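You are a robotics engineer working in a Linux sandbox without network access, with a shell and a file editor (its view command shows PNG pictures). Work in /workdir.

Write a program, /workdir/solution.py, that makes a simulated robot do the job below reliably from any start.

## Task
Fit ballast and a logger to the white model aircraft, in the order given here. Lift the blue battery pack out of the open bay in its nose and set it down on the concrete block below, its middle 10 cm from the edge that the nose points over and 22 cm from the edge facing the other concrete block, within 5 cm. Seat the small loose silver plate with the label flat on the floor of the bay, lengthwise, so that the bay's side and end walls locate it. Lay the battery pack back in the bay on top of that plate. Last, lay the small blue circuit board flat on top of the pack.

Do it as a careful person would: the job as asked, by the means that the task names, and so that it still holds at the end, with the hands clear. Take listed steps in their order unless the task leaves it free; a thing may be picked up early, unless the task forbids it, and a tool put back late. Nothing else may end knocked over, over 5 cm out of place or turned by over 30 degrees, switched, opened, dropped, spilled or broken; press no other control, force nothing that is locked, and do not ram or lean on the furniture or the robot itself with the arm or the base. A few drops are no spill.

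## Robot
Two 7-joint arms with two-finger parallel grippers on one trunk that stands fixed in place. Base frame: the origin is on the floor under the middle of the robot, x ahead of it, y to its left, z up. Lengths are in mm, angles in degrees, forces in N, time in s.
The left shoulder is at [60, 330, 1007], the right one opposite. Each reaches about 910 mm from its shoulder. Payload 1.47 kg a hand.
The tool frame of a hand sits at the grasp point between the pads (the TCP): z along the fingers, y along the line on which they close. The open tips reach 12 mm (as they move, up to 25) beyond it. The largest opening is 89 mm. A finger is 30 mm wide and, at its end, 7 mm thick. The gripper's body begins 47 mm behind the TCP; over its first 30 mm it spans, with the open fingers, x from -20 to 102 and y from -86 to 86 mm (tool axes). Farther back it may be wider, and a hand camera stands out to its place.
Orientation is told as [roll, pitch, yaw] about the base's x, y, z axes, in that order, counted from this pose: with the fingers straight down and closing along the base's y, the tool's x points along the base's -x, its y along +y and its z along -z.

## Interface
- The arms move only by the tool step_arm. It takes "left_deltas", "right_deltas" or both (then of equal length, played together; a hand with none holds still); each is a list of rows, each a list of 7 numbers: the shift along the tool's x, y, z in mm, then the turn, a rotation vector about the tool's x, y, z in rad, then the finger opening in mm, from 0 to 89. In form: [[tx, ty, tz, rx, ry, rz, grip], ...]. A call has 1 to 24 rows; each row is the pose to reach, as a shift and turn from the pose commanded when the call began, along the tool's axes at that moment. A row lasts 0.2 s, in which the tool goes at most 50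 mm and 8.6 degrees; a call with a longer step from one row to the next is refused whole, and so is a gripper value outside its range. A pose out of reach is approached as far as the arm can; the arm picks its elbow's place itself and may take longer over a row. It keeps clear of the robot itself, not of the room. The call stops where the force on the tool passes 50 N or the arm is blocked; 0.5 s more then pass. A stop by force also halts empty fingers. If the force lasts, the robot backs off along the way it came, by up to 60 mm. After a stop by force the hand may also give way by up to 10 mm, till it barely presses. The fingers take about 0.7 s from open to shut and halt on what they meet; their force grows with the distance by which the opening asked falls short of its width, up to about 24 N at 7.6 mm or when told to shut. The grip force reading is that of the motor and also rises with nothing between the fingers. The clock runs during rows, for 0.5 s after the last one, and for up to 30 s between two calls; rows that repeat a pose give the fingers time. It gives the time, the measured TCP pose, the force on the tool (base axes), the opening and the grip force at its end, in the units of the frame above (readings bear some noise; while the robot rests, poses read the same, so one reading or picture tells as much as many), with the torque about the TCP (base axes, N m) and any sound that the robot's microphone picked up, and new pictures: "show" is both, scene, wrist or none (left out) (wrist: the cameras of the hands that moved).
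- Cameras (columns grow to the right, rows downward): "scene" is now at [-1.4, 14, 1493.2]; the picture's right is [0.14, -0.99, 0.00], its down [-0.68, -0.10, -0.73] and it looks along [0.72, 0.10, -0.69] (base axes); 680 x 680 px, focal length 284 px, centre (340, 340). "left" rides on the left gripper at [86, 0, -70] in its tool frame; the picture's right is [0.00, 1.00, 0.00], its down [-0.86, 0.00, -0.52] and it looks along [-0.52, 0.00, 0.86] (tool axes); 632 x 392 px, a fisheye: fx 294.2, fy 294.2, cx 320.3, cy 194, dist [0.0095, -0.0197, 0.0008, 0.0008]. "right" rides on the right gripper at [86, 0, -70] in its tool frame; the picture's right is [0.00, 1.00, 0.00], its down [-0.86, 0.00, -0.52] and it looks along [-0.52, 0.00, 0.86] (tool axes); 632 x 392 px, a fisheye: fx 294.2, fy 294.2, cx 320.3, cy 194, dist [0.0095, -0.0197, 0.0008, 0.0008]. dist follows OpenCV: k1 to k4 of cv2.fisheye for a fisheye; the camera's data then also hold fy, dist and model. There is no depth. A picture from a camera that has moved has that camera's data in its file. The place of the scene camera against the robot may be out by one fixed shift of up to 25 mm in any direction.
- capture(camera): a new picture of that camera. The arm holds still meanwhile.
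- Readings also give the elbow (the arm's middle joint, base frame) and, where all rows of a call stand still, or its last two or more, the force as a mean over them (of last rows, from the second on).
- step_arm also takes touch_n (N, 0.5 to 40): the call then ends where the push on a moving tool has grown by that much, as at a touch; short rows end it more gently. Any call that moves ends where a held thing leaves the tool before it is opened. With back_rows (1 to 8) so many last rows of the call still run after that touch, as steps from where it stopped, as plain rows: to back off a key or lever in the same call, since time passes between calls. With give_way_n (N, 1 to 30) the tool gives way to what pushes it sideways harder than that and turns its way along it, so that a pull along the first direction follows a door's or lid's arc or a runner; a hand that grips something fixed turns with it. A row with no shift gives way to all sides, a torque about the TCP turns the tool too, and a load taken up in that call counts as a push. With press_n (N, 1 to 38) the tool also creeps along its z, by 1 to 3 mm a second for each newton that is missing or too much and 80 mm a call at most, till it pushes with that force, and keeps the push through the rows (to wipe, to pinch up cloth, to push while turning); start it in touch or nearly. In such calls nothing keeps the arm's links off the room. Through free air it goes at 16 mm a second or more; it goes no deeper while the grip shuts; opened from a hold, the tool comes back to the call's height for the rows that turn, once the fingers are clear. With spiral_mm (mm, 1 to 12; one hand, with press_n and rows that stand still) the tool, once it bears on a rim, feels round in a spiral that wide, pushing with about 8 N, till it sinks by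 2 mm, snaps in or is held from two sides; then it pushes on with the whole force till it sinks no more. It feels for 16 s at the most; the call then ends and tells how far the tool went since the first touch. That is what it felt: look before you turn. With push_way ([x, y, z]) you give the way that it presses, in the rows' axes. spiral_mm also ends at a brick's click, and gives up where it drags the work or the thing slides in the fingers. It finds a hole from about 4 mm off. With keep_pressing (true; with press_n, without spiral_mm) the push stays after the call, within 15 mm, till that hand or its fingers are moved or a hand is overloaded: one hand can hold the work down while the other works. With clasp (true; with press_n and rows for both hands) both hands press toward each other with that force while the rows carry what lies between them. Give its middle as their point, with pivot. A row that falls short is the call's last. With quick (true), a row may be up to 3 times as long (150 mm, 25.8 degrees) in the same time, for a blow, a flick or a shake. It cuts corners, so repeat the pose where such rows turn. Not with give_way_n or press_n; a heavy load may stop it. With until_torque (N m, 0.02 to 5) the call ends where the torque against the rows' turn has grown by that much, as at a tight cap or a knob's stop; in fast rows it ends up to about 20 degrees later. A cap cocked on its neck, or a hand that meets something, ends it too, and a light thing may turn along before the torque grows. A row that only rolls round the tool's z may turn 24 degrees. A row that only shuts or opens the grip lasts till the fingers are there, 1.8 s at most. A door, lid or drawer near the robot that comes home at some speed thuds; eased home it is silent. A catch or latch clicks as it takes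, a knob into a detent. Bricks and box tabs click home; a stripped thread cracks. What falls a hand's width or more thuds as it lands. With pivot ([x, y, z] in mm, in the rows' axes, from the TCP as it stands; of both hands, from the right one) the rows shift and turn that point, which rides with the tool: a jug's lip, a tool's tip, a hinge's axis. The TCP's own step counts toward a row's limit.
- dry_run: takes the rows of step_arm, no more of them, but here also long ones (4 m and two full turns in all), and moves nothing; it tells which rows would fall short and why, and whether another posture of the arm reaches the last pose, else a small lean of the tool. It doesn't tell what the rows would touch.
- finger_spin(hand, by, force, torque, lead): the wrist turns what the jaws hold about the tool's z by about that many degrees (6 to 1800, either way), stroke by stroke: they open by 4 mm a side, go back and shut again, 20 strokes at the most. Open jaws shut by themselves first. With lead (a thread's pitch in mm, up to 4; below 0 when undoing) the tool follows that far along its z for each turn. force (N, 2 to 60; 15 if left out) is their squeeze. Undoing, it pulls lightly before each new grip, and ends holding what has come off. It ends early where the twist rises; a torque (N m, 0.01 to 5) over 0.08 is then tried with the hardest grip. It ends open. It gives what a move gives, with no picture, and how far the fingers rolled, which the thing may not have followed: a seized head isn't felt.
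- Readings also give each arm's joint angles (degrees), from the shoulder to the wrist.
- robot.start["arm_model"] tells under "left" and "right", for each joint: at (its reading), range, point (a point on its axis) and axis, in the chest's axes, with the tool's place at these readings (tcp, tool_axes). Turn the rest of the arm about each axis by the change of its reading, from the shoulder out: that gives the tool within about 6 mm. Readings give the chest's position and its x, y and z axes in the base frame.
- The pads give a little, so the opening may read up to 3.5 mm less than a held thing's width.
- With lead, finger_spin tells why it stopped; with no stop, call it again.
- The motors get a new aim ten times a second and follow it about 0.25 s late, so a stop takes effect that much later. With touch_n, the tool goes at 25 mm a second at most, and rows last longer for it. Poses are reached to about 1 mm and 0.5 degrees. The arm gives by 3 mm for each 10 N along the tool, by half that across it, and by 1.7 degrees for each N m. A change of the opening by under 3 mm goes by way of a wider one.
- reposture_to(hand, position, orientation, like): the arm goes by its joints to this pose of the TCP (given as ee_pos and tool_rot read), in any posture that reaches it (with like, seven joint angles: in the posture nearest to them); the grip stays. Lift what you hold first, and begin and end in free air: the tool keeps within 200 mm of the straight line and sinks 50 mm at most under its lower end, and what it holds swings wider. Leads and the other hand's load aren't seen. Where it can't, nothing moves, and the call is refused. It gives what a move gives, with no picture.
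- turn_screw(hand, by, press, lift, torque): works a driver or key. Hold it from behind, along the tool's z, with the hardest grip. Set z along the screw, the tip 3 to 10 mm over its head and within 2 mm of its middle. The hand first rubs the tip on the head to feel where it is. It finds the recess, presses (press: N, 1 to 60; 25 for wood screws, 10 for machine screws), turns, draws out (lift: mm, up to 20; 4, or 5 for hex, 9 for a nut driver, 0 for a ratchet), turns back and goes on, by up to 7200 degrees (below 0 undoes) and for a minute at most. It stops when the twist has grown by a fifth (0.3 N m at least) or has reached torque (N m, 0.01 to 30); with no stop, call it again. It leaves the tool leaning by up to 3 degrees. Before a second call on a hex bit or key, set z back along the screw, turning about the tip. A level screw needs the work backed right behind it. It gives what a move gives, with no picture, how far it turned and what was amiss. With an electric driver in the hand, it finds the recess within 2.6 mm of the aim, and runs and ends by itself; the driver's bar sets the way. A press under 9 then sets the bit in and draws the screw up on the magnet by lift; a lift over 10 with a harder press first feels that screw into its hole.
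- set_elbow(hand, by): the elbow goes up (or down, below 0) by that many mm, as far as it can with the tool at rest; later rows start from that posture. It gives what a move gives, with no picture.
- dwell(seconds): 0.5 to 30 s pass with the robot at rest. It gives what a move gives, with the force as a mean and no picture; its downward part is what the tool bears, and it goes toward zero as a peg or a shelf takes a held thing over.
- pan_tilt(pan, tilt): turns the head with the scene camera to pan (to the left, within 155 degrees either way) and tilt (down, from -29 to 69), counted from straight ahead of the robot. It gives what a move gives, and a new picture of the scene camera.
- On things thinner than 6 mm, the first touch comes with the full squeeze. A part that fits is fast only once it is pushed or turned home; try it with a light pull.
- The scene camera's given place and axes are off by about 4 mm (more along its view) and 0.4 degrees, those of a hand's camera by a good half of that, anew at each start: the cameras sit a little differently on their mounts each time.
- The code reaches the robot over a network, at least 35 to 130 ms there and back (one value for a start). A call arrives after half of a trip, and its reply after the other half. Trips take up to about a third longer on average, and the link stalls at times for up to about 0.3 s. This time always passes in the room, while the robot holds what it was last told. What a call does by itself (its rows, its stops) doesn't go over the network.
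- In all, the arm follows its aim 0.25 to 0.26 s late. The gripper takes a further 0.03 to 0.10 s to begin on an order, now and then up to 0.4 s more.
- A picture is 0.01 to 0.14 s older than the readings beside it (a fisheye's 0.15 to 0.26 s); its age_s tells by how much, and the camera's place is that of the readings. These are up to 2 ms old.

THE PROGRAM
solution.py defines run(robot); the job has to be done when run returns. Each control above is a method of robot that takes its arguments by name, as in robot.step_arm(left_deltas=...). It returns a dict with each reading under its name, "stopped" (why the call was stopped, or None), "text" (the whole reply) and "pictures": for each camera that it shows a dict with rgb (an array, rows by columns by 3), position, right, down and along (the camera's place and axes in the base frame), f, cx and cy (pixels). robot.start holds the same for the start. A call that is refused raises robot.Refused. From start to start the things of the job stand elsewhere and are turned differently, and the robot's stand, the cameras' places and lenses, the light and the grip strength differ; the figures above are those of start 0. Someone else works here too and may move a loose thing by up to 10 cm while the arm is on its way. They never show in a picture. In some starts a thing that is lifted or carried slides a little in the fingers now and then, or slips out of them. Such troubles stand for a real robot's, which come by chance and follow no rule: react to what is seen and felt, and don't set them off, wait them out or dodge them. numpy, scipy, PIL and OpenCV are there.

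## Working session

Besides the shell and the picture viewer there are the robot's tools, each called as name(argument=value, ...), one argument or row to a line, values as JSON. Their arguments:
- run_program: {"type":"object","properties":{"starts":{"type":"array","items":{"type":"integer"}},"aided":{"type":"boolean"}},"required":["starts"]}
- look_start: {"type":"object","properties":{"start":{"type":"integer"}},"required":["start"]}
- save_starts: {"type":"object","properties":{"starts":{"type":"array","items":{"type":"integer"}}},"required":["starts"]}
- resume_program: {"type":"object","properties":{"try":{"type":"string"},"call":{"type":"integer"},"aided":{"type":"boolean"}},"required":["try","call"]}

Start 0 reads:
time: 0.0
left_ee_pos: [356.3, 162.3, 1217.4]
left_tool_rot: [0.0, 0.0, 0.0]
left_contact_force: [-0.4, 0.2, -0.1]
left_ft_torque: [-0.02, -0.03, 0.0]
left_grip_width: 88.7
left_grip_force: 0.0
left_joint angles: [65.7, -22.0, -24.9, 93.9, -9.4, 106.0, -140.1]
left_elbow: [49.3, 399.0, 1297.6]
right_ee_pos: [357.8, -159.4, 1209.6]
right_tool_rot: [0.0, 0.0, 0.0]
right_contact_force: [0.1, 0.3, 0.2]
right_ft_torque: [-0.03, -0.01, 0.01]
right_grip_width: 88.7
right_grip_force: 0.0
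right_joint angles: [68.5, -22.7, -26.6, 95.6, -10.3, 104.8, -138.9]
right_elbow: [58.9, -406.2, 1295.1]
chest position: [0.1, 0.0, 1007.1]
chest axes: [[1.0, 0.0, 0.0], [0.0, 1.0, 0.0], [0.0, 0.0, 1.0]]
head pan, tilt: [8.0, 43.4]
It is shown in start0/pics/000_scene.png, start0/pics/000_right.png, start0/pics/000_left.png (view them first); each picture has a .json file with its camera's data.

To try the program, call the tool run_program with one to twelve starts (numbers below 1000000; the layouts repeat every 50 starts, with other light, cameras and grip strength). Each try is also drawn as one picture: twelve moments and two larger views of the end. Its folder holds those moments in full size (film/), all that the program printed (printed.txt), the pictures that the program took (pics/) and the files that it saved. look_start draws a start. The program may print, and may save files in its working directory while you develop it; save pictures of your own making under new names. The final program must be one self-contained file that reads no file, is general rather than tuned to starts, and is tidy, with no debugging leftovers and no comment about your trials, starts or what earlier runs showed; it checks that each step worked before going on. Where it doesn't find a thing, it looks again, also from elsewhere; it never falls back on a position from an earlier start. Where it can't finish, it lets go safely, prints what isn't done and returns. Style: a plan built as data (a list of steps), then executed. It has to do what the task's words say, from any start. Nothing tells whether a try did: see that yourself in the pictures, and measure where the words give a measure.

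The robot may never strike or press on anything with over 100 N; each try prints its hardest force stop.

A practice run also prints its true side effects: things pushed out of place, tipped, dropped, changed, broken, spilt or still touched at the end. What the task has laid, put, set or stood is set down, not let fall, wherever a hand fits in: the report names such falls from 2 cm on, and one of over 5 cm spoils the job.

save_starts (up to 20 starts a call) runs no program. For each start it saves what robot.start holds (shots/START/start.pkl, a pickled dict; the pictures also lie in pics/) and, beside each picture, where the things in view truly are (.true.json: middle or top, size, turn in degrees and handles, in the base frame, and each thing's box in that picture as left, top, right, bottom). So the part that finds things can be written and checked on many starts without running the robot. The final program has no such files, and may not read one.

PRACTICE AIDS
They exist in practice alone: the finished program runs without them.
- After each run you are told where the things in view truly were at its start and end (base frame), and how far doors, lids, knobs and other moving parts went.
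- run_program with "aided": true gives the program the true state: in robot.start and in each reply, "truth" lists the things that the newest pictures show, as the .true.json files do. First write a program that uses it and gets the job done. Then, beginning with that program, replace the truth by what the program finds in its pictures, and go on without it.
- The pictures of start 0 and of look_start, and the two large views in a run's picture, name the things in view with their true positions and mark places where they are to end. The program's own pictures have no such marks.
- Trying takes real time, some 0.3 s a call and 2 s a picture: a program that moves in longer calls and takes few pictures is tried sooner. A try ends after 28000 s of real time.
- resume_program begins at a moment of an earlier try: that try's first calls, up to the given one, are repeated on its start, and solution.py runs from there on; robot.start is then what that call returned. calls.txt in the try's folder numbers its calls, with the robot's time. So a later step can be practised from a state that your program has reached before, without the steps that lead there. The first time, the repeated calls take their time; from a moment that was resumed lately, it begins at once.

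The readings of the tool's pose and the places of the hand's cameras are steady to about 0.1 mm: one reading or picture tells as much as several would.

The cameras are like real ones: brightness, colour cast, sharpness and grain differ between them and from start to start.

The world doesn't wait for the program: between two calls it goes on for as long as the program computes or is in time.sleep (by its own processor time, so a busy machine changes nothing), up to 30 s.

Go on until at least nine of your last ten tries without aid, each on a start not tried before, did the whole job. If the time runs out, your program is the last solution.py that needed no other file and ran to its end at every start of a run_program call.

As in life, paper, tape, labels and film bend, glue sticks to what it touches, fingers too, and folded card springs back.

```bash
cd /workdir; ls -laR . | head -50; cat start0/pics/*.json; nproc; python3 -c "import cv2, scipy, numpy; print(cv2.__version__, scipy.__version__, numpy.__version__)"; pip list 2>/dev/null
```

```text
.:
total 16
drwxr-xr-x  4 agent agent 4096 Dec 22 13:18 .
drwxr-xr-x 22 root  root  4096 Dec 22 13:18 ..
drwxr-xr-x  2 agent agent 4096 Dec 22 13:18 pics
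drwxr-xr-x  3 agent agent 4096 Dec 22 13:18 start0

./pics:
total 8
drwxr-xr-x 2 agent agent 4096 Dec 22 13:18 .
drwxr-xr-x 4 agent agent 4096 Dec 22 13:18 ..

./start0:
total 12
drwxr-xr-x 3 agent agent 4096 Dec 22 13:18 .
drwxr-xr-x 4 agent agent 4096 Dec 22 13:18 ..
drwxr-xr-x 2 agent agent 4096 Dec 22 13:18 pics

./start0/pics:
total 1368
drwxr-xr-x 2 agent agent   4096 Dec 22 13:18 .
drwxr-xr-x 3 agent agent   4096 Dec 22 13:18 ..
-rw-r--r-- 1 agent agent    267 Jan  1  1970 000_left.json
-rw-r--r-- 1 agent agent 346049 Jan  1  1970 000_left.png
-rw-r--r-- 1 agent agent    272 Jan  1  1970 000_right.json
-rw-r--r-- 1 agent agent 345727 Jan  1  1970 000_right.png
-rw-r--r-- 1 agent agent    194 Jan  1  1970 000_scene.json
-rw-r--r-- 1 agent agent 682910 Jan  1  1970 000_scene.png
{"position": [270.8, 162.1, 1287.2], "right": [0.0002, 1.0, -0.0004], "down": [0.8562, 0.0, 0.5166], "along": [0.5166, -0.0005, -0.8562], "f": 294.2, "cx": 320.3, "cy": 194.0, "fy": 294.2, "dist": [0.0095, -0.0197, 0.0008, 0.0008], "model": "fisheye", "age_s": 0.237}{"position": [272.0, -158.0, 1279.4], "right": [0.0003, 1.0, -0.0003], "down": [0.8564, -0.0001, 0.5163], "along": [0.5163, -0.0004, -0.8564], "f": 294.2, "cx": 320.3, "cy": 194.0, "fy": 294.2, "dist": [0.0095, -0.0197, 0.0008, 0.0008], "model": "fisheye", "age_s": 0.224}{"position": [-1.4, 14.0, 1493.2], "right": [0.1384, -0.9904, 0.0], "down": [-0.6809, -0.0951, -0.7262], "along": [0.7192, 0.1005, -0.6875], "f": 284.1, "cx": 340.0, "cy": 340.0, "age_s": 0.019}2
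4.12.0 1.16.1 2.3.5
```

View /workdir/start0/pics/000_scene.png

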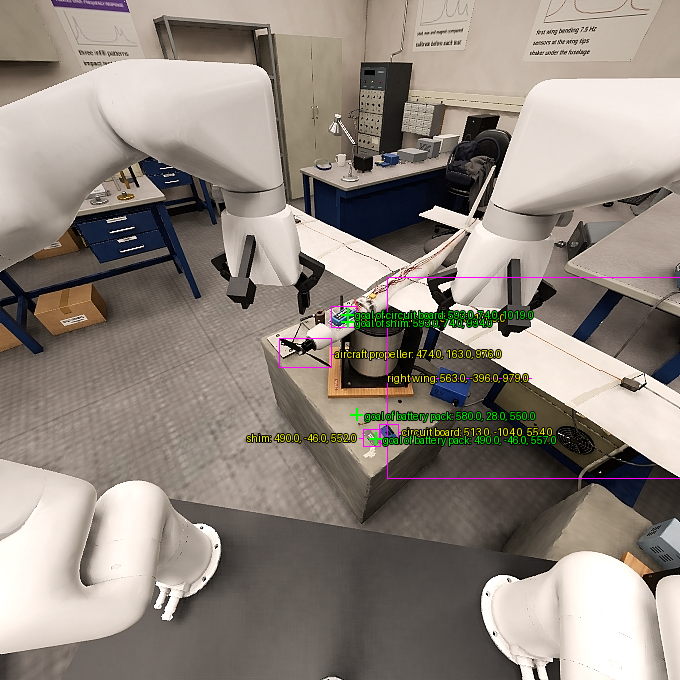

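View /workdir/start0/pics/000_right.png

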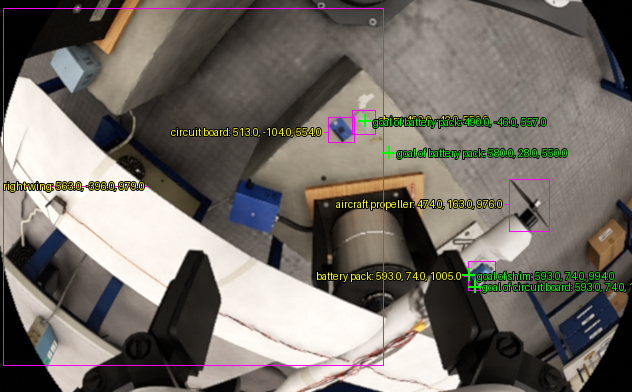

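View /workdir/start0/pics/000_left.png

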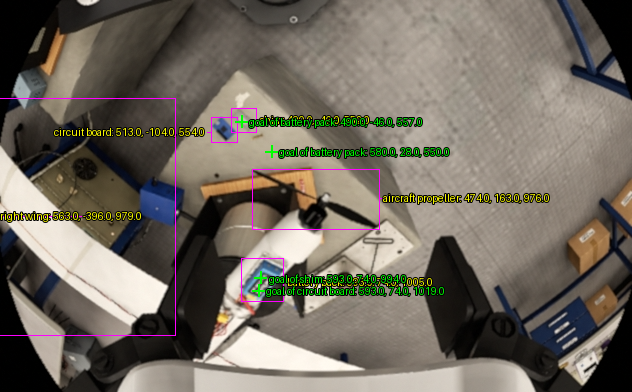

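save_starts(
  starts=[0,1,2,3,4,5,6,7,8,9,10,11,12,13,14,15,16,17,18,19],
)

```text
shots/0: start.pkl, pics/000_scene.true.json, pics/000_right.true.json, pics/000_left.true.json
shots/1: start.pkl, pics/000_scene.true.json, pics/000_right.true.json, pics/000_left.true.json
shots/2: start.pkl, pics/000_scene.true.json, pics/000_right.true.json, pics/000_left.true.json
shots/3: start.pkl, pics/000_scene.true.json, pics/000_right.true.json, pics/000_left.true.json
shots/4: start.pkl, pics/000_scene.true.json, pics/000_right.true.json, pics/000_left.true.json
shots/5: start.pkl, pics/000_scene.true.json, pics/000_right.true.json, pics/000_left.true.json
shots/6: start.pkl, pics/000_scene.true.json, pics/000_right.true.json, pics/000_left.true.json
shots/7: start.pkl, pics/000_scene.true.json, pics/000_right.true.json, pics/000_left.true.json
shots/8: start.pkl, pics/000_scene.true.json, pics/000_right.true.json, pics/000_left.true.json
shots/9: start.pkl, pics/000_scene.true.json, pics/000_right.true.json, pics/000_left.true.json
shots/10: start.pkl, pics/000_scene.true.json, pics/000_right.true.json, pics/000_left.true.json
shots/11: start.pkl, pics/000_scene.true.json, pics/000_right.true.json, pics/000_left.true.json
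shots/12: start.pkl, pics/000_scene.true.json, pics/000_right.true.json, pics/000_left.true.json
shots/13: start.pkl, pics/000_scene.true.json, pics/000_right.true.json, pics/000_left.true.json
shots/14: start.pkl, pics/000_scene.true.json, pics/000_right.true.json, pics/000_left.true.json
shots/15: start.pkl, pics/000_scene.true.json, pics/000_right.true.json, pics/000_left.true.json
shots/16: start.pkl, pics/000_scene.true.json, pics/000_right.true.json, pics/000_left.true.json
shots/17: start.pkl, pics/000_scene.true.json, pics/000_right.true.json, pics/000_left.true.json
shots/18: start.pkl, pics/000_scene.true.json, pics/000_right.true.json, pics/000_left.true.json
shots/19: start.pkl, pics/000_scene.true.json, pics/000_right.true.json, pics/000_left.true.json
```

```bash
cd /workdir; ls shots/0 shots/0/pics; for f in shots/0/pics/*.true.json; do echo $f; cat $f; echo; done; python3 -c "
import pickle
d=pickle.load(open('shots/0/start.pkl','rb'))
for k,v in d.items():
    if k=='pictures':
        for c,p in v.items():
            print(c,{kk:(vv if kk!='rgb' else vv.shape) for kk,vv in p.items()})
    else: print(k,':',v)
"
```

```text
shots/0:
pics
start.pkl

shots/0/pics:
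000_left.json
000_left.png
000_left.true.json
000_right.json
000_right.png
000_right.true.json
000_scene.json
000_scene.png
000_scene.true.json
shots/0/pics/000_left.true.json
{"time_s": 0.0, "things": [{"name": "battery pack", "centre": [593.0, 74.0, 1005.0], "size": [30.0, 70.0, 22.0], "yaw": -124.0, "tilt": 0, "foot_top_z": [994.0, 1016.0], "box": [241, 258, 283, 301]}, {"name": "concrete block top", "top": [537.0, -14.0, 550.0], "size": [200.0, 120.0], "yaw": -135.0}, {"name": "shim", "centre": [490.0, -46.0, 552.0], "size": [60.0, 30.0, 4.0], "yaw": 46.0, "tilt": 0, "foot_top_z": [550.0, 554.0], "box": [231, 108, 256, 132]}, {"name": "aircraft battery bay", "top": [593.0, 74.0, 994.0], "size": [35.0, 77.0], "yaw": -124.0}, {"name": "circuit board", "centre": [513.0, -104.0, 554.0], "size": [60.0, 40.0, 9.0], "yaw": -141.0, "tilt": 0, "foot_top_z": [550.0, 559.0], "box": [211, 117, 237, 142]}, {"name": "aircraft propeller", "centre": [474.0, 163.0, 976.0], "moves": "turns", "axis": [-0.83, 0.56, -0.03], "pivot": [499.0, 146.0, 977.0], "now": -0.0, "shut_open": [0.0, 360.0], "box": [252, 169, 379, 229]}, {"name": "right wing", "centre": [563.0, -396.0, 979.0], "moves": "turns", "axis": [-0.83, 0.56, -0.03], "pivot": [771.0, -106.0, 990.0], "now": 0.0, "shut_open": [-5.0, 5.0], "box": [-5, 98, 175, 335]}]}
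shots/0/pics/000_right.true.json
{"time_s": 0.0, "things": [{"name": "battery pack", "centre": [593.0, 74.0, 1005.0], "size": [30.0, 70.0, 22.0], "yaw": -124.0, "tilt": 0, "foot_top_z": [994.0, 1016.0], "box": [468, 261, 495, 290]}, {"name": "concrete block top", "top": [537.0, -14.0, 550.0], "size": [200.0, 120.0], "yaw": -135.0}, {"name": "shim", "centre": [490.0, -46.0, 552.0], "size": [60.0, 30.0, 4.0], "yaw": 46.0, "tilt": 0, "foot_top_z": [550.0, 554.0], "box": [352, 110, 375, 134]}, {"name": "aircraft battery bay", "top": [593.0, 74.0, 994.0], "size": [35.0, 77.0], "yaw": -124.0}, {"name": "circuit board", "centre": [513.0, -104.0, 554.0], "size": [60.0, 40.0, 9.0], "yaw": -141.0, "tilt": 0, "foot_top_z": [550.0, 559.0], "box": [328, 117, 354, 142]}, {"name": "aircraft propeller", "centre": [474.0, 163.0, 976.0], "moves": "turns", "axis": [-0.83, 0.56, -0.03], "pivot": [499.0, 146.0, 977.0], "now": -0.0, "shut_open": [0.0, 360.0], "box": [509, 179, 549, 231]}, {"name": "right wing", "centre": [563.0, -396.0, 979.0], "moves": "turns", "axis": [-0.83, 0.56, -0.03], "pivot": [771.0, -106.0, 990.0], "now": 0.0, "shut_open": [-5.0, 5.0], "box": [3, 8, 383, 365]}]}
shots/0/pics/000_scene.true.json
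{"time_s": 0.0, "things": [{"name": "battery pack", "centre": [593.0, 74.0, 1005.0], "size": [30.0, 70.0, 22.0], "yaw": -124.0, "tilt": 0, "foot_top_z": [994.0, 1016.0], "box": [331, 306, 356, 327]}, {"name": "concrete block top", "top": [537.0, -14.0, 550.0], "size": [200.0, 120.0], "yaw": -135.0}, {"name": "shim", "centre": [490.0, -46.0, 552.0], "size": [60.0, 30.0, 4.0], "yaw": 46.0, "tilt": 0, "foot_top_z": [550.0, 554.0], "box": [363, 429, 380, 446]}, {"name": "aircraft battery bay", "top": [593.0, 74.0, 994.0], "size": [35.0, 77.0], "yaw": -124.0}, {"name": "circuit board", "centre": [513.0, -104.0, 554.0], "size": [60.0, 40.0, 9.0], "yaw": -141.0, "tilt": 0, "foot_top_z": [550.0, 559.0], "box": [379, 424, 398, 443]}, {"name": "aircraft propeller", "centre": [474.0, 163.0, 976.0], "moves": "turns", "axis": [-0.83, 0.56, -0.03], "pivot": [499.0, 146.0, 977.0], "now": -0.0, "shut_open": [0.0, 360.0], "box": [279, 338, 331, 367]}, {"name": "right wing", "centre": [563.0, -396.0, 979.0], "moves": "turns", "axis": [-0.83, 0.56, -0.03], "pivot": [771.0, -106.0, 990.0], "now": 0.0, "shut_open": [-5.0, 5.0], "box": [387, 277, 680, 478]}]}
stopped : None
text : time: 0.0
left_ee_pos: [356.3, 162.3, 1217.4]
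left_tool_rot: [0.0, 0.0, 0.0]
left_contact_force: [-0.4, 0.2, -0.1]
left_ft_torque: [-0.02, -0.03, 0.0]
left_grip_width: 88.7
left_grip_force: 0.0
left_joint angles: [65.7, -22.0, -24.9, 93.9, -9.4, 106.0, -140.1]
left_elbow: [49.3, 399.0, 1297.6]
right_ee_pos: [357.8, -159.4, 1209.6]
right_tool_rot: [0.0, 0.0, 0.0]
right_contact_force: [0.1, 0.3, 0.2]
right_ft_torque: [-0.03, -0.01, 0.01]
right_grip_width: 88.7
right_grip_force: 0.0
right_joint angles: [68.5, -22.7, -26.6, 95.6, -10.3, 104.8, -138.9]
right_elbow: [58.9, -406.2, 1295.1]
chest position: [0.1, 0.0, 1007.1]
chest axes: [[1.0, 0.0, 0.0], [0.0, 1.0, 0.0], [0.0, 0.0, 1.0]]
head pan, tilt: [8.0, 43.4]
time : 0.0
left_ee_pos : [356.3, 162.3, 1217.4]
left_tool_rot : [0.0, 0.0, 0.0]
left_contact_force : [-0.4, 0.2, -0.1]
left_ft_torque : [-0.02, -0.03, 0.0]
left_grip_width : 88.7
left_grip_force : 0.0
left_joint angles : [65.7, -22.0, -24.9, 93.9, -9.4, 106.0, -140.1]
left_elbow : [49.3, 399.0, 1297.6]
right_ee_pos : [357.8, -159.4, 1209.6]
right_tool_rot : [0.0, 0.0, 0.0]
right_contact_force : [0.1, 0.3, 0.2]
right_ft_torque : [-0.03, -0.01, 0.01]
right_grip_width : 88.7
right_grip_force : 0.0
right_joint angles : [68.5, -22.7, -26.6, 95.6, -10.3, 104.8, -138.9]
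right_elbow : [58.9, -406.2, 1295.1]
chest position : [0.1, 0.0, 1007.1]
chest axes : [[1.0, 0.0, 0.0], [0.0, 1.0, 0.0], [0.0, 0.0, 1.0]]
head pan, tilt : [8.0, 43.4]
scene {'position': array([-1.4000e+00,  1.4000e+01,  1.4932e+03]), 'right': array([ 0.1384, -0.9904,  0.    ]), 'down': array([-0.6809, -0.0951, -0.7262]), 'along': array([ 0.7192,  0.1005, -0.6875]), 'f': 284.1, 'cx': 340.0, 'cy': 340.0, 'age_s': 0.019, 'rgb': (680, 680, 3)}
right {'position': array([ 272. , -158. , 1279.4]), 'right': array([ 3.e-04,  1.e+00, -3.e-04]), 'down': array([ 8.564e-01, -1.000e-04,  5.163e-01]), 'along': array([ 5.163e-01, -4.000e-04, -8.564e-01]), 'f': 294.2, 'cx': 320.3, 'cy': 194.0, 'fy': 294.2, 'dist': array([ 0.0095, -0.0197,  0.0008,  0.0008]), 'model': 'fisheye', 'age_s': 0.224, 'rgb': (392, 632, 3)}
left {'position': array([ 270.8,  162.1, 1287.2]), 'right': array([ 2.e-04,  1.e+00, -4.e-04]), 'down': array([0.8562, 0.    , 0.5166]), 'along': array([ 5.166e-01, -5.000e-04, -8.562e-01]), 'f': 294.2, 'cx': 320.3, 'cy': 194.0, 'fy': 294.2, 'dist': array([ 0.0095, -0.0197,  0.0008,  0.0008]), 'model': 'fisheye', 'age_s': 0.237, 'rgb': (392, 632, 3)}
arm_model : {'left': {'at': [65.74, -22.0, -24.86, 93.95, -9.44, 105.95, -140.12], 'range': [[-175.0, 175.0], [-116.0, 118.0], [-175.0, 175.0], [-3.0, 181.0], [-175.0, 175.0], [-95.0, 178.0], [-175.0, 175.0]], 'point': [[60.0, 330.0, 0.0], [60.0, 330.0, 0.0], [14.9, 430.1, 271.7], [53.2, 398.9, 289.5], [297.9, 211.0, 457.3], [297.9, 211.0, 457.3], [356.3, 162.3, 360.3]], 'axis': [[0.0, 0.0, -1.0], [0.9117, 0.4109, 0.0], [0.1539, -0.3415, -0.9272], [0.667, 0.7282, -0.1575], [-0.7379, 0.6163, -0.2753], [0.641, 0.7676, 0.0002], [-0.0005, 0.0001, 1.0]], 'slides': [False, False, False, False, False, False, False], 'tcp': [356.3, 162.3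, 210.5], 'tool_axes': [[-1.0, -0.0002, -0.0005], [-0.0002, 1.0, -0.0001], [0.0005, -0.0001, -1.0]]}, 'right': {'at': [68.48, -22.73, -26.58, 95.55, -10.3, 104.76, -138.94], 'range': [[-175.0, 175.0], [-116.0, 118.0], [-175.0, 175.0], [-3.0, 181.0], [-175.0, 175.0], [-95.0, 178.0], [-175.0, 175.0]], 'point': [[60.0, -330.0, 0.0], [60.0, -330.0, 0.0], [18.5, -435.3, 270.2], [56.2, -403.7, 288.4], [300.4, -209.3, 449.4], [300.4, -209.3, 449.4], [357.7, -159.4, 352.4]], 'axis': [[0.0, 0.0, 1.0], [-0.9303, 0.3668, 0.0], [-0.1418, -0.3595, 0.9223], [-0.6806, 0.7119, 0.1729], [0.7291, 0.6352, 0.2547], [-0.6569, 0.754, 0.0], [0.0, 0.0, -1.0]], 'slides': [False, False, False, False, False, False, False], 'tcp': [357.7, -159.4, 202.6], 'tool_axes': [[-1.0, 0.0, 0.0], [0.0, 1.0, 0.0], [0.0, 0.0, -1.0]]}}
```

save_starts(
  starts=[20,21,22,23,24,25,26,27,28,29,30,31,32,33,34,35,36,37,38,39],
)

```text
shots/20: start.pkl, pics/000_scene.true.json, pics/000_right.true.json, pics/000_left.true.json
shots/21: start.pkl, pics/000_scene.true.json, pics/000_right.true.json, pics/000_left.true.json
shots/22: start.pkl, pics/000_scene.true.json, pics/000_right.true.json, pics/000_left.true.json
shots/23: start.pkl, pics/000_scene.true.json, pics/000_right.true.json, pics/000_left.true.json
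shots/24: start.pkl, pics/000_scene.true.json, pics/000_right.true.json, pics/000_left.true.json
shots/25: start.pkl, pics/000_scene.true.json, pics/000_right.true.json, pics/000_left.true.json
shots/26: start.pkl, pics/000_scene.true.json, pics/000_right.true.json, pics/000_left.true.json
shots/27: start.pkl, pics/000_scene.true.json, pics/000_right.true.json, pics/000_left.true.json
shots/28: start.pkl, pics/000_scene.true.json, pics/000_right.true.json, pics/000_left.true.json
shots/29: start.pkl, pics/000_scene.true.json, pics/000_right.true.json, pics/000_left.true.json
shots/30: start.pkl, pics/000_scene.true.json, pics/000_right.true.json, pics/000_left.true.json
shots/31: start.pkl, pics/000_scene.true.json, pics/000_right.true.json, pics/000_left.true.json
shots/32: start.pkl, pics/000_scene.true.json, pics/000_right.true.json, pics/000_left.true.json
shots/33: start.pkl, pics/000_scene.true.json, pics/000_right.true.json, pics/000_left.true.json
shots/34: start.pkl, pics/000_scene.true.json, pics/000_right.true.json, pics/000_left.true.json
shots/35: start.pkl, pics/000_scene.true.json, pics/000_right.true.json, pics/000_left.true.json
shots/36: start.pkl, pics/000_scene.true.json, pics/000_right.true.json, pics/000_left.true.json
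shots/37: start.pkl, pics/000_scene.true.json, pics/000_right.true.json, pics/000_left.true.json
shots/38: start.pkl, pics/000_scene.true.json, pics/000_right.true.json, pics/000_left.true.json
shots/39: start.pkl, pics/000_scene.true.json, pics/000_right.true.json, pics/000_left.true.json
```

```bash
cd /workdir; cat > tt.py <<'E'
import json,pickle,glob
import numpy as np
def truth(s):
    T={}
    for c in ['left','right','scene']:
        for t in json.load(open(f'shots/{s}/pics/000_{c}.true.json'))['things']:
            T.setdefault(t['name'],t)
    return T
def start(s): return pickle.load(open(f'shots/{s}/start.pkl','rb'))
if __name__=='__main__':
  for s in range(40):
    T=truth(s); d=start(s)
    o=f'{s:2d} '
    for n in ['battery pack','aircraft battery bay','concrete block top','shim','circuit board']:
        t=T.get(n)
        if t: o+=f"{n[:4]} {[int(x) for x in t.get('centre',t.get('top'))]} {t['yaw']:.0f} {[int(x) for x in t['size']]}| "
        else: o+=n+' none|'
    print(o, T['aircraft propeller']['now'], d['chest position'], d['head pan, tilt'])
E
python3 tt.py
```

```text
 0 batt [593, 74, 1005] -124 [30, 70, 22]| airc [593, 74, 994] -124 [35, 77]| conc [537, -14, 550] -135 [200, 120]| shim [490, -46, 552] 46 [60, 30, 4]| circ [513, -104, 554] -141 [60, 40, 9]|  -0.0 [0.1, 0.0, 1007.1] [8.0, 43.4]
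 1 batt [663, 145, 1005] -124 [30, 70, 22]| airc [663, 145, 994] -124 [35, 77]| conc [608, 57, 550] -135 [200, 120]| shim [537, 32, 552] -97 [60, 30, 4]| circ [576, -44, 554] 2 [60, 40, 9]|  -0.0 [0.2, 0.1, 1007.0] [-6.8, 46.0]
 2 batt [593, 145, 1005] -124 [30, 70, 22]| airc [593, 145, 994] -124 [35, 77]| conc [537, 57, 550] -135 [200, 120]| shim [482, 23, 552] 167 [60, 30, 4]| circ [528, -39, 554] 139 [60, 40, 9]|  -0.0 [-0.2, 0.1, 1006.9] [0.3, 47.2]
 3 batt [593, 74, 1005] -124 [30, 70, 22]| airc [593, 74, 994] -124 [35, 77]| conc [537, -14, 550] -135 [200, 120]| shim [464, -40, 552] -160 [60, 30, 4]| circ [510, -119, 554] 81 [60, 40, 9]|  -0.0 [0.1, 0.3, 1007.0] [-10.4, 48.9]
 4 batt [628, 109, 1005] -124 [30, 70, 22]| airc [628, 109, 994] -124 [35, 77]| conc [573, 21, 550] -135 [200, 120]| shim [506, -9, 552] 159 [60, 30, 4]| circ [566, -77, 554] 70 [60, 40, 9]|  -0.0 [-0.0, 0.1, 1006.9] [-2.3, 43.6]
 5 batt [628, 109, 1005] -124 [30, 70, 22]| airc [628, 109, 994] -124 [35, 77]| conc [573, 21, 550] -135 [200, 120]| shim [460, -4, 552] -10 [60, 30, 4]| circ [571, -78, 554] -146 [60, 40, 9]|  -0.0 [0.1, 0.0, 1007.0] [9.3, 43.1]
 6 batt [557, 109, 1005] -124 [30, 70, 22]| airc [557, 109, 994] -124 [35, 77]| conc [502, 21, 550] -135 [200, 120]| shim [416, 26, 552] -172 [60, 30, 4]| circ [475, -105, 554] -96 [60, 40, 9]|  -0.0 [0.1, -0.1, 1006.8] [-3.0, 46.4]
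 7 batt [593, 74, 1005] -124 [30, 70, 22]| airc [593, 74, 994] -124 [35, 77]| conc [537, -14, 550] -135 [200, 120]| shim [427, -45, 552] -39 [60, 30, 4]| circ [547, -72, 554] 47 [60, 40, 9]|  -0.0 [0.1, 0.1, 1007.0] [15.9, 54.6]
 8 batt [628, 109, 1005] -124 [30, 70, 22]| airc [628, 109, 994] -124 [35, 77]| conc [573, 21, 550] -135 [200, 120]| shim [524, -6, 552] 161 [60, 30, 4]| circ [576, -70, 554] 45 [60, 40, 9]|  -0.0 [-0.0, -0.1, 1007.2] [-2.2, 53.7]
 9 batt [628, 109, 1005] -124 [30, 70, 22]| airc [628, 109, 994] -124 [35, 77]| conc [573, 21, 550] -135 [200, 120]| shim [473, -28, 552] -58 [60, 30, 4]| circ [520, 25, 554] 40 [60, 40, 9]|  -0.0 [0.2, -0.1, 1007.0] [11.1, 48.9]
10 batt [663, 74, 1005] -124 [30, 70, 22]| airc [663, 74, 994] -124 [35, 77]| conc [608, -14, 550] -135 [200, 120]| shim [556, -102, 552] -41 [60, 30, 4]| circ [642, -78, 554] 39 [60, 40, 9]|  -0.0 [0.2, -0.1, 1006.8] [2.5, 45.2]
11 batt [593, 74, 1005] -124 [30, 70, 22]| airc [593, 74, 994] -124 [35, 77]| conc [537, -14, 550] -135 [200, 120]| shim [471, -93, 552] -48 [60, 30, 4]| circ [488, -21, 554] 43 [60, 40, 9]|  -0.0 [-0.0, 0.1, 1007.2] [-6.8, 48.6]
12 batt [699, 109, 1005] -124 [30, 70, 22]| airc [699, 109, 994] -124 [35, 77]| conc [643, 21, 550] -135 [200, 120]| shim [577, -15, 552] -28 [60, 30, 4]| circ [653, -42, 554] 93 [60, 40, 9]|  -0.0 [-0.1, -0.1, 1007.0] [-2.2, 52.2]
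13 batt [663, 145, 1005] -124 [30, 70, 22]| airc [663, 145, 994] -124 [35, 77]| conc [608, 57, 550] -135 [200, 120]| shim [511, 57, 552] 96 [60, 30, 4]| circ [631, 4, 554] 106 [60, 40, 9]|  -0.0 [-0.0, -0.0, 1007.0] [0.0, 45.0]
14 batt [663, 74, 1005] -124 [30, 70, 22]| airc [663, 74, 994] -124 [35, 77]| conc [608, -14, 550] -135 [200, 120]| shim [504, -63, 552] -8 [60, 30, 4]| circ [576, -131, 554] 18 [60, 40, 9]|  -0.0 [0.0, 0.0, 1006.9] [-12.2, 47.5]
15 batt [628, 39, 1005] -124 [30, 70, 22]| airc [628, 39, 994] -124 [35, 77]| conc [573, -49, 550] -135 [200, 120]| shim [590, 63, 552] 51 [60, 30, 4]| circ [594, -100, 554] -143 [60, 40, 9]|  -0.0 [0.0, -0.1, 1007.2] [0.1, 40.7]
16 batt [557, 109, 1005] -124 [30, 70, 22]| airc [557, 109, 994] -124 [35, 77]| conc [502, 21, 550] -135 [200, 120]| shim [416, -38, 552] 127 [60, 30, 4]| circ [479, -67, 554] -137 [60, 40, 9]|  -0.0 [0.1, -0.0, 1007.1] [6.5, 50.9]
17 batt [628, 109, 1005] -124 [30, 70, 22]| airc [628, 109, 994] -124 [35, 77]| conc [573, 21, 550] -135 [200, 120]| shim [457, -13, 552] 175 [60, 30, 4]| circ [515, 55, 554] -43 [60, 40, 9]|  -0.0 [0.0, -0.1, 1006.9] [16.3, 49.5]
18 batt [663, 145, 1005] -124 [30, 70, 22]| airc [663, 145, 994] -124 [35, 77]| conc [608, 57, 550] -135 [200, 120]| shim [503, 27, 552] -152 [60, 30, 4]| circ [594, -17, 554] 55 [60, 40, 9]|  -0.0 [0.1, -0.0, 1007.1] [-3.7, 42.6]
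19 batt [593, 145, 1005] -124 [30, 70, 22]| airc [593, 145, 994] -124 [35, 77]| conc [537, 57, 550] -135 [200, 120]| shim [445, 27, 552] 167 [60, 30, 4]| circ [548, -18, 554] 11 [60, 40, 9]|  -0.0 [-0.2, -0.1, 1007.0] [15.3, 45.7]
20 batt [663, 74, 1005] -124 [30, 70, 22]| airc [663, 74, 994] -124 [35, 77]| conc [608, -14, 550] -135 [200, 120]| shim [520, -8, 552] 25 [60, 30, 4]| circ [568, -46, 554] 100 [60, 40, 9]|  -0.0 [0.1, -0.2, 1007.2] [10.2, 49.8]
21 batt [628, 109, 1005] -124 [30, 70, 22]| airc [628, 109, 994] -124 [35, 77]| conc [573, 21, 550] -135 [200, 120]| shim [541, -97, 552] 153 [60, 30, 4]| circ [502, -17, 554] -48 [60, 40, 9]|  -0.0 [-0.1, 0.1, 1006.9] [-0.6, 49.4]
22 batt [628, 109, 1005] -124 [30, 70, 22]| airc [628, 109, 994] -124 [35, 77]| conc [573, 21, 550] -135 [200, 120]| shim [508, -41, 552] 137 [60, 30, 4]| circ [532, -8, 554] -55 [60, 40, 9]|  -0.0 [0.0, -0.0, 1007.1] [16.3, 54.4]
23 batt [593, 74, 1005] -124 [30, 70, 22]| airc [593, 74, 994] -124 [35, 77]| conc [537, -14, 550] -135 [200, 120]| shim [445, -71, 552] -124 [60, 30, 4]| circ [514, -102, 554] -155 [60, 40, 9]|  -0.0 [-0.0, 0.0, 1006.9] [0.0, 56.4]
24 batt [557, 109, 1005] -124 [30, 70, 22]| airc [557, 109, 994] -124 [35, 77]| conc [502, 21, 550] -135 [200, 120]| shim [439, -11, 552] -61 [60, 30, 4]| circ [492, -85, 554] 102 [60, 40, 9]|  -0.0 [0.0, 0.1, 1006.9] [-8.1, 51.0]
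25 batt [663, 74, 1005] -124 [30, 70, 22]| airc [663, 74, 994] -124 [35, 77]| conc [608, -14, 550] -135 [200, 120]| shim [561, -114, 552] -64 [60, 30, 4]| circ [588, -51, 554] -28 [60, 40, 9]|  -0.0 [0.0, -0.0, 1006.9] [1.5, 45.6]
26 batt [593, 74, 1005] -124 [30, 70, 22]| airc [593, 74, 994] -124 [35, 77]| conc [537, -14, 550] -135 [200, 120]| shim [462, -21, 552] -66 [60, 30, 4]| circ [542, -107, 554] 162 [60, 40, 9]|  -0.0 [-0.1, -0.0, 1007.2] [8.6, 53.8]
27 batt [593, 145, 1005] -124 [30, 70, 22]| airc [593, 145, 994] -124 [35, 77]| conc [537, 57, 550] -135 [200, 120]| shim [465, 56, 552] 112 [60, 30, 4]| circ [566, 11, 554] 127 [60, 40, 9]|  -0.0 [0.2, -0.1, 1006.9] [19.3, 47.8]
28 batt [628, 109, 1005] -124 [30, 70, 22]| airc [628, 109, 994] -124 [35, 77]| conc [573, 21, 550] -135 [200, 120]| shim [501, 46, 552] 91 [60, 30, 4]| circ [467, -14, 554] 35 [60, 40, 9]|  -0.0 [0.0, -0.0, 1006.9] [14.9, 52.1]
29 batt [628, 109, 1005] -124 [30, 70, 22]| airc [628, 109, 994] -124 [35, 77]| conc [573, 21, 550] -135 [200, 120]| shim [474, 21, 552] 29 [60, 30, 4]| circ [556, -58, 554] -114 [60, 40, 9]|  -0.0 [0.2, 0.0, 1007.1] [-3.6, 51.8]
30 batt [593, 74, 1005] -124 [30, 70, 22]| airc [593, 74, 994] -124 [35, 77]| conc [537, -14, 550] -135 [200, 120]| shim [465, -45, 552] 142 [60, 30, 4]| circ [539, -98, 554] -55 [60, 40, 9]|  -0.0 [-0.1, 0.1, 1007.0] [5.0, 42.5]
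31 batt [628, 109, 1005] -124 [30, 70, 22]| airc [628, 109, 994] -124 [35, 77]| conc [573, 21, 550] -135 [200, 120]| shim [511, 21, 552] -64 [60, 30, 4]| circ [600, -51, 554] -37 [60, 40, 9]|  -0.0 [-0.1, -0.1, 1007.1] [-1.2, 50.7]
32 batt [628, 180, 1005] -124 [30, 70, 22]| airc [628, 180, 994] -124 [35, 77]| conc [573, 92, 550] -135 [200, 120]| shim [534, 4, 552] 170 [60, 30, 4]| circ [518, 101, 554] 133 [60, 40, 9]|  -0.0 [0.2, 0.1, 1007.1] [17.8, 53.2]
33 batt [593, 145, 1005] -124 [30, 70, 22]| airc [593, 145, 994] -124 [35, 77]| conc [537, 57, 550] -135 [200, 120]| shim [492, -40, 552] -130 [60, 30, 4]| circ [450, 47, 554] 167 [60, 40, 9]|  -0.0 [-0.2, -0.1, 1007.0] [0.8, 47.7]
34 batt [628, 109, 1005] -124 [30, 70, 22]| airc [628, 109, 994] -124 [35, 77]| conc [573, 21, 550] -135 [200, 120]| shim [468, 6, 552] 63 [60, 30, 4]| circ [558, -64, 554] -93 [60, 40, 9]|  -0.0 [-0.0, 0.1, 1007.2] [11.9, 56.0]
35 batt [628, 109, 1005] -124 [30, 70, 22]| airc [628, 109, 994] -124 [35, 77]| conc [573, 21, 550] -135 [200, 120]| shim [474, -13, 552] -171 [60, 30, 4]| circ [600, -51, 554] -37 [60, 40, 9]|  -0.0 [-0.1, 0.0, 1007.0] [-7.3, 51.2]
36 batt [628, 109, 1005] -124 [30, 70, 22]| airc [628, 109, 994] -124 [35, 77]| conc [573, 21, 550] -135 [200, 120]| shim [494, 30, 552] 26 [60, 30, 4]| circ [550, -99, 554] -41 [60, 40, 9]|  -0.0 [-0.0, 0.1, 1007.1] [11.1, 41.5]
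37 batt [628, 109, 1005] -124 [30, 70, 22]| airc [628, 109, 994] -124 [35, 77]| conc [573, 21, 550] -135 [200, 120]| shim [490, 32, 552] -23 [60, 30, 4]| circ [556, -71, 554] 63 [60, 40, 9]|  -0.0 [-0.0, 0.0, 1006.9] [-6.8, 55.1]
38 batt [593, 145, 1005] -124 [30, 70, 22]| airc [593, 145, 994] -124 [35, 77]| conc [537, 57, 550] -135 [200, 120]| shim [423, 34, 552] 0 [60, 30, 4]| circ [519, -16, 554] -38 [60, 40, 9]|  -0.0 [0.1, -0.0, 1007.1] [24.3, 54.8]
39 batt [663, 145, 1005] -124 [30, 70, 22]| airc [663, 145, 994] -124 [35, 77]| conc [608, 57, 550] -135 [200, 120]| shim [542, 28, 552] 77 [60, 30, 4]| circ [608, -18, 554] 42 [60, 40, 9]|  -0.0 [-0.1, 0.1, 1007.2] [-0.9, 40.2]
```

```bash
cd /workdir; mkdir -p v; python3 -c "
from tt import *
import cv2
d=start(0)
a=d['pictures']['scene']['rgb'][230:540,230:540]
cv2.imwrite('v/a.png',cv2.resize(a,None,fx=3.5,fy=3.5,interpolation=cv2.INTER_CUBIC)[:,:,::-1])
a=d['pictures']['left']['rgb'][30:370,120:460]
cv2.imwrite('v/b.png',cv2.resize(a,None,fx=3.3,fy=3.3,interpolation=cv2.INTER_CUBIC)[:,:,::-1])
"
```

```text
(no output)
```

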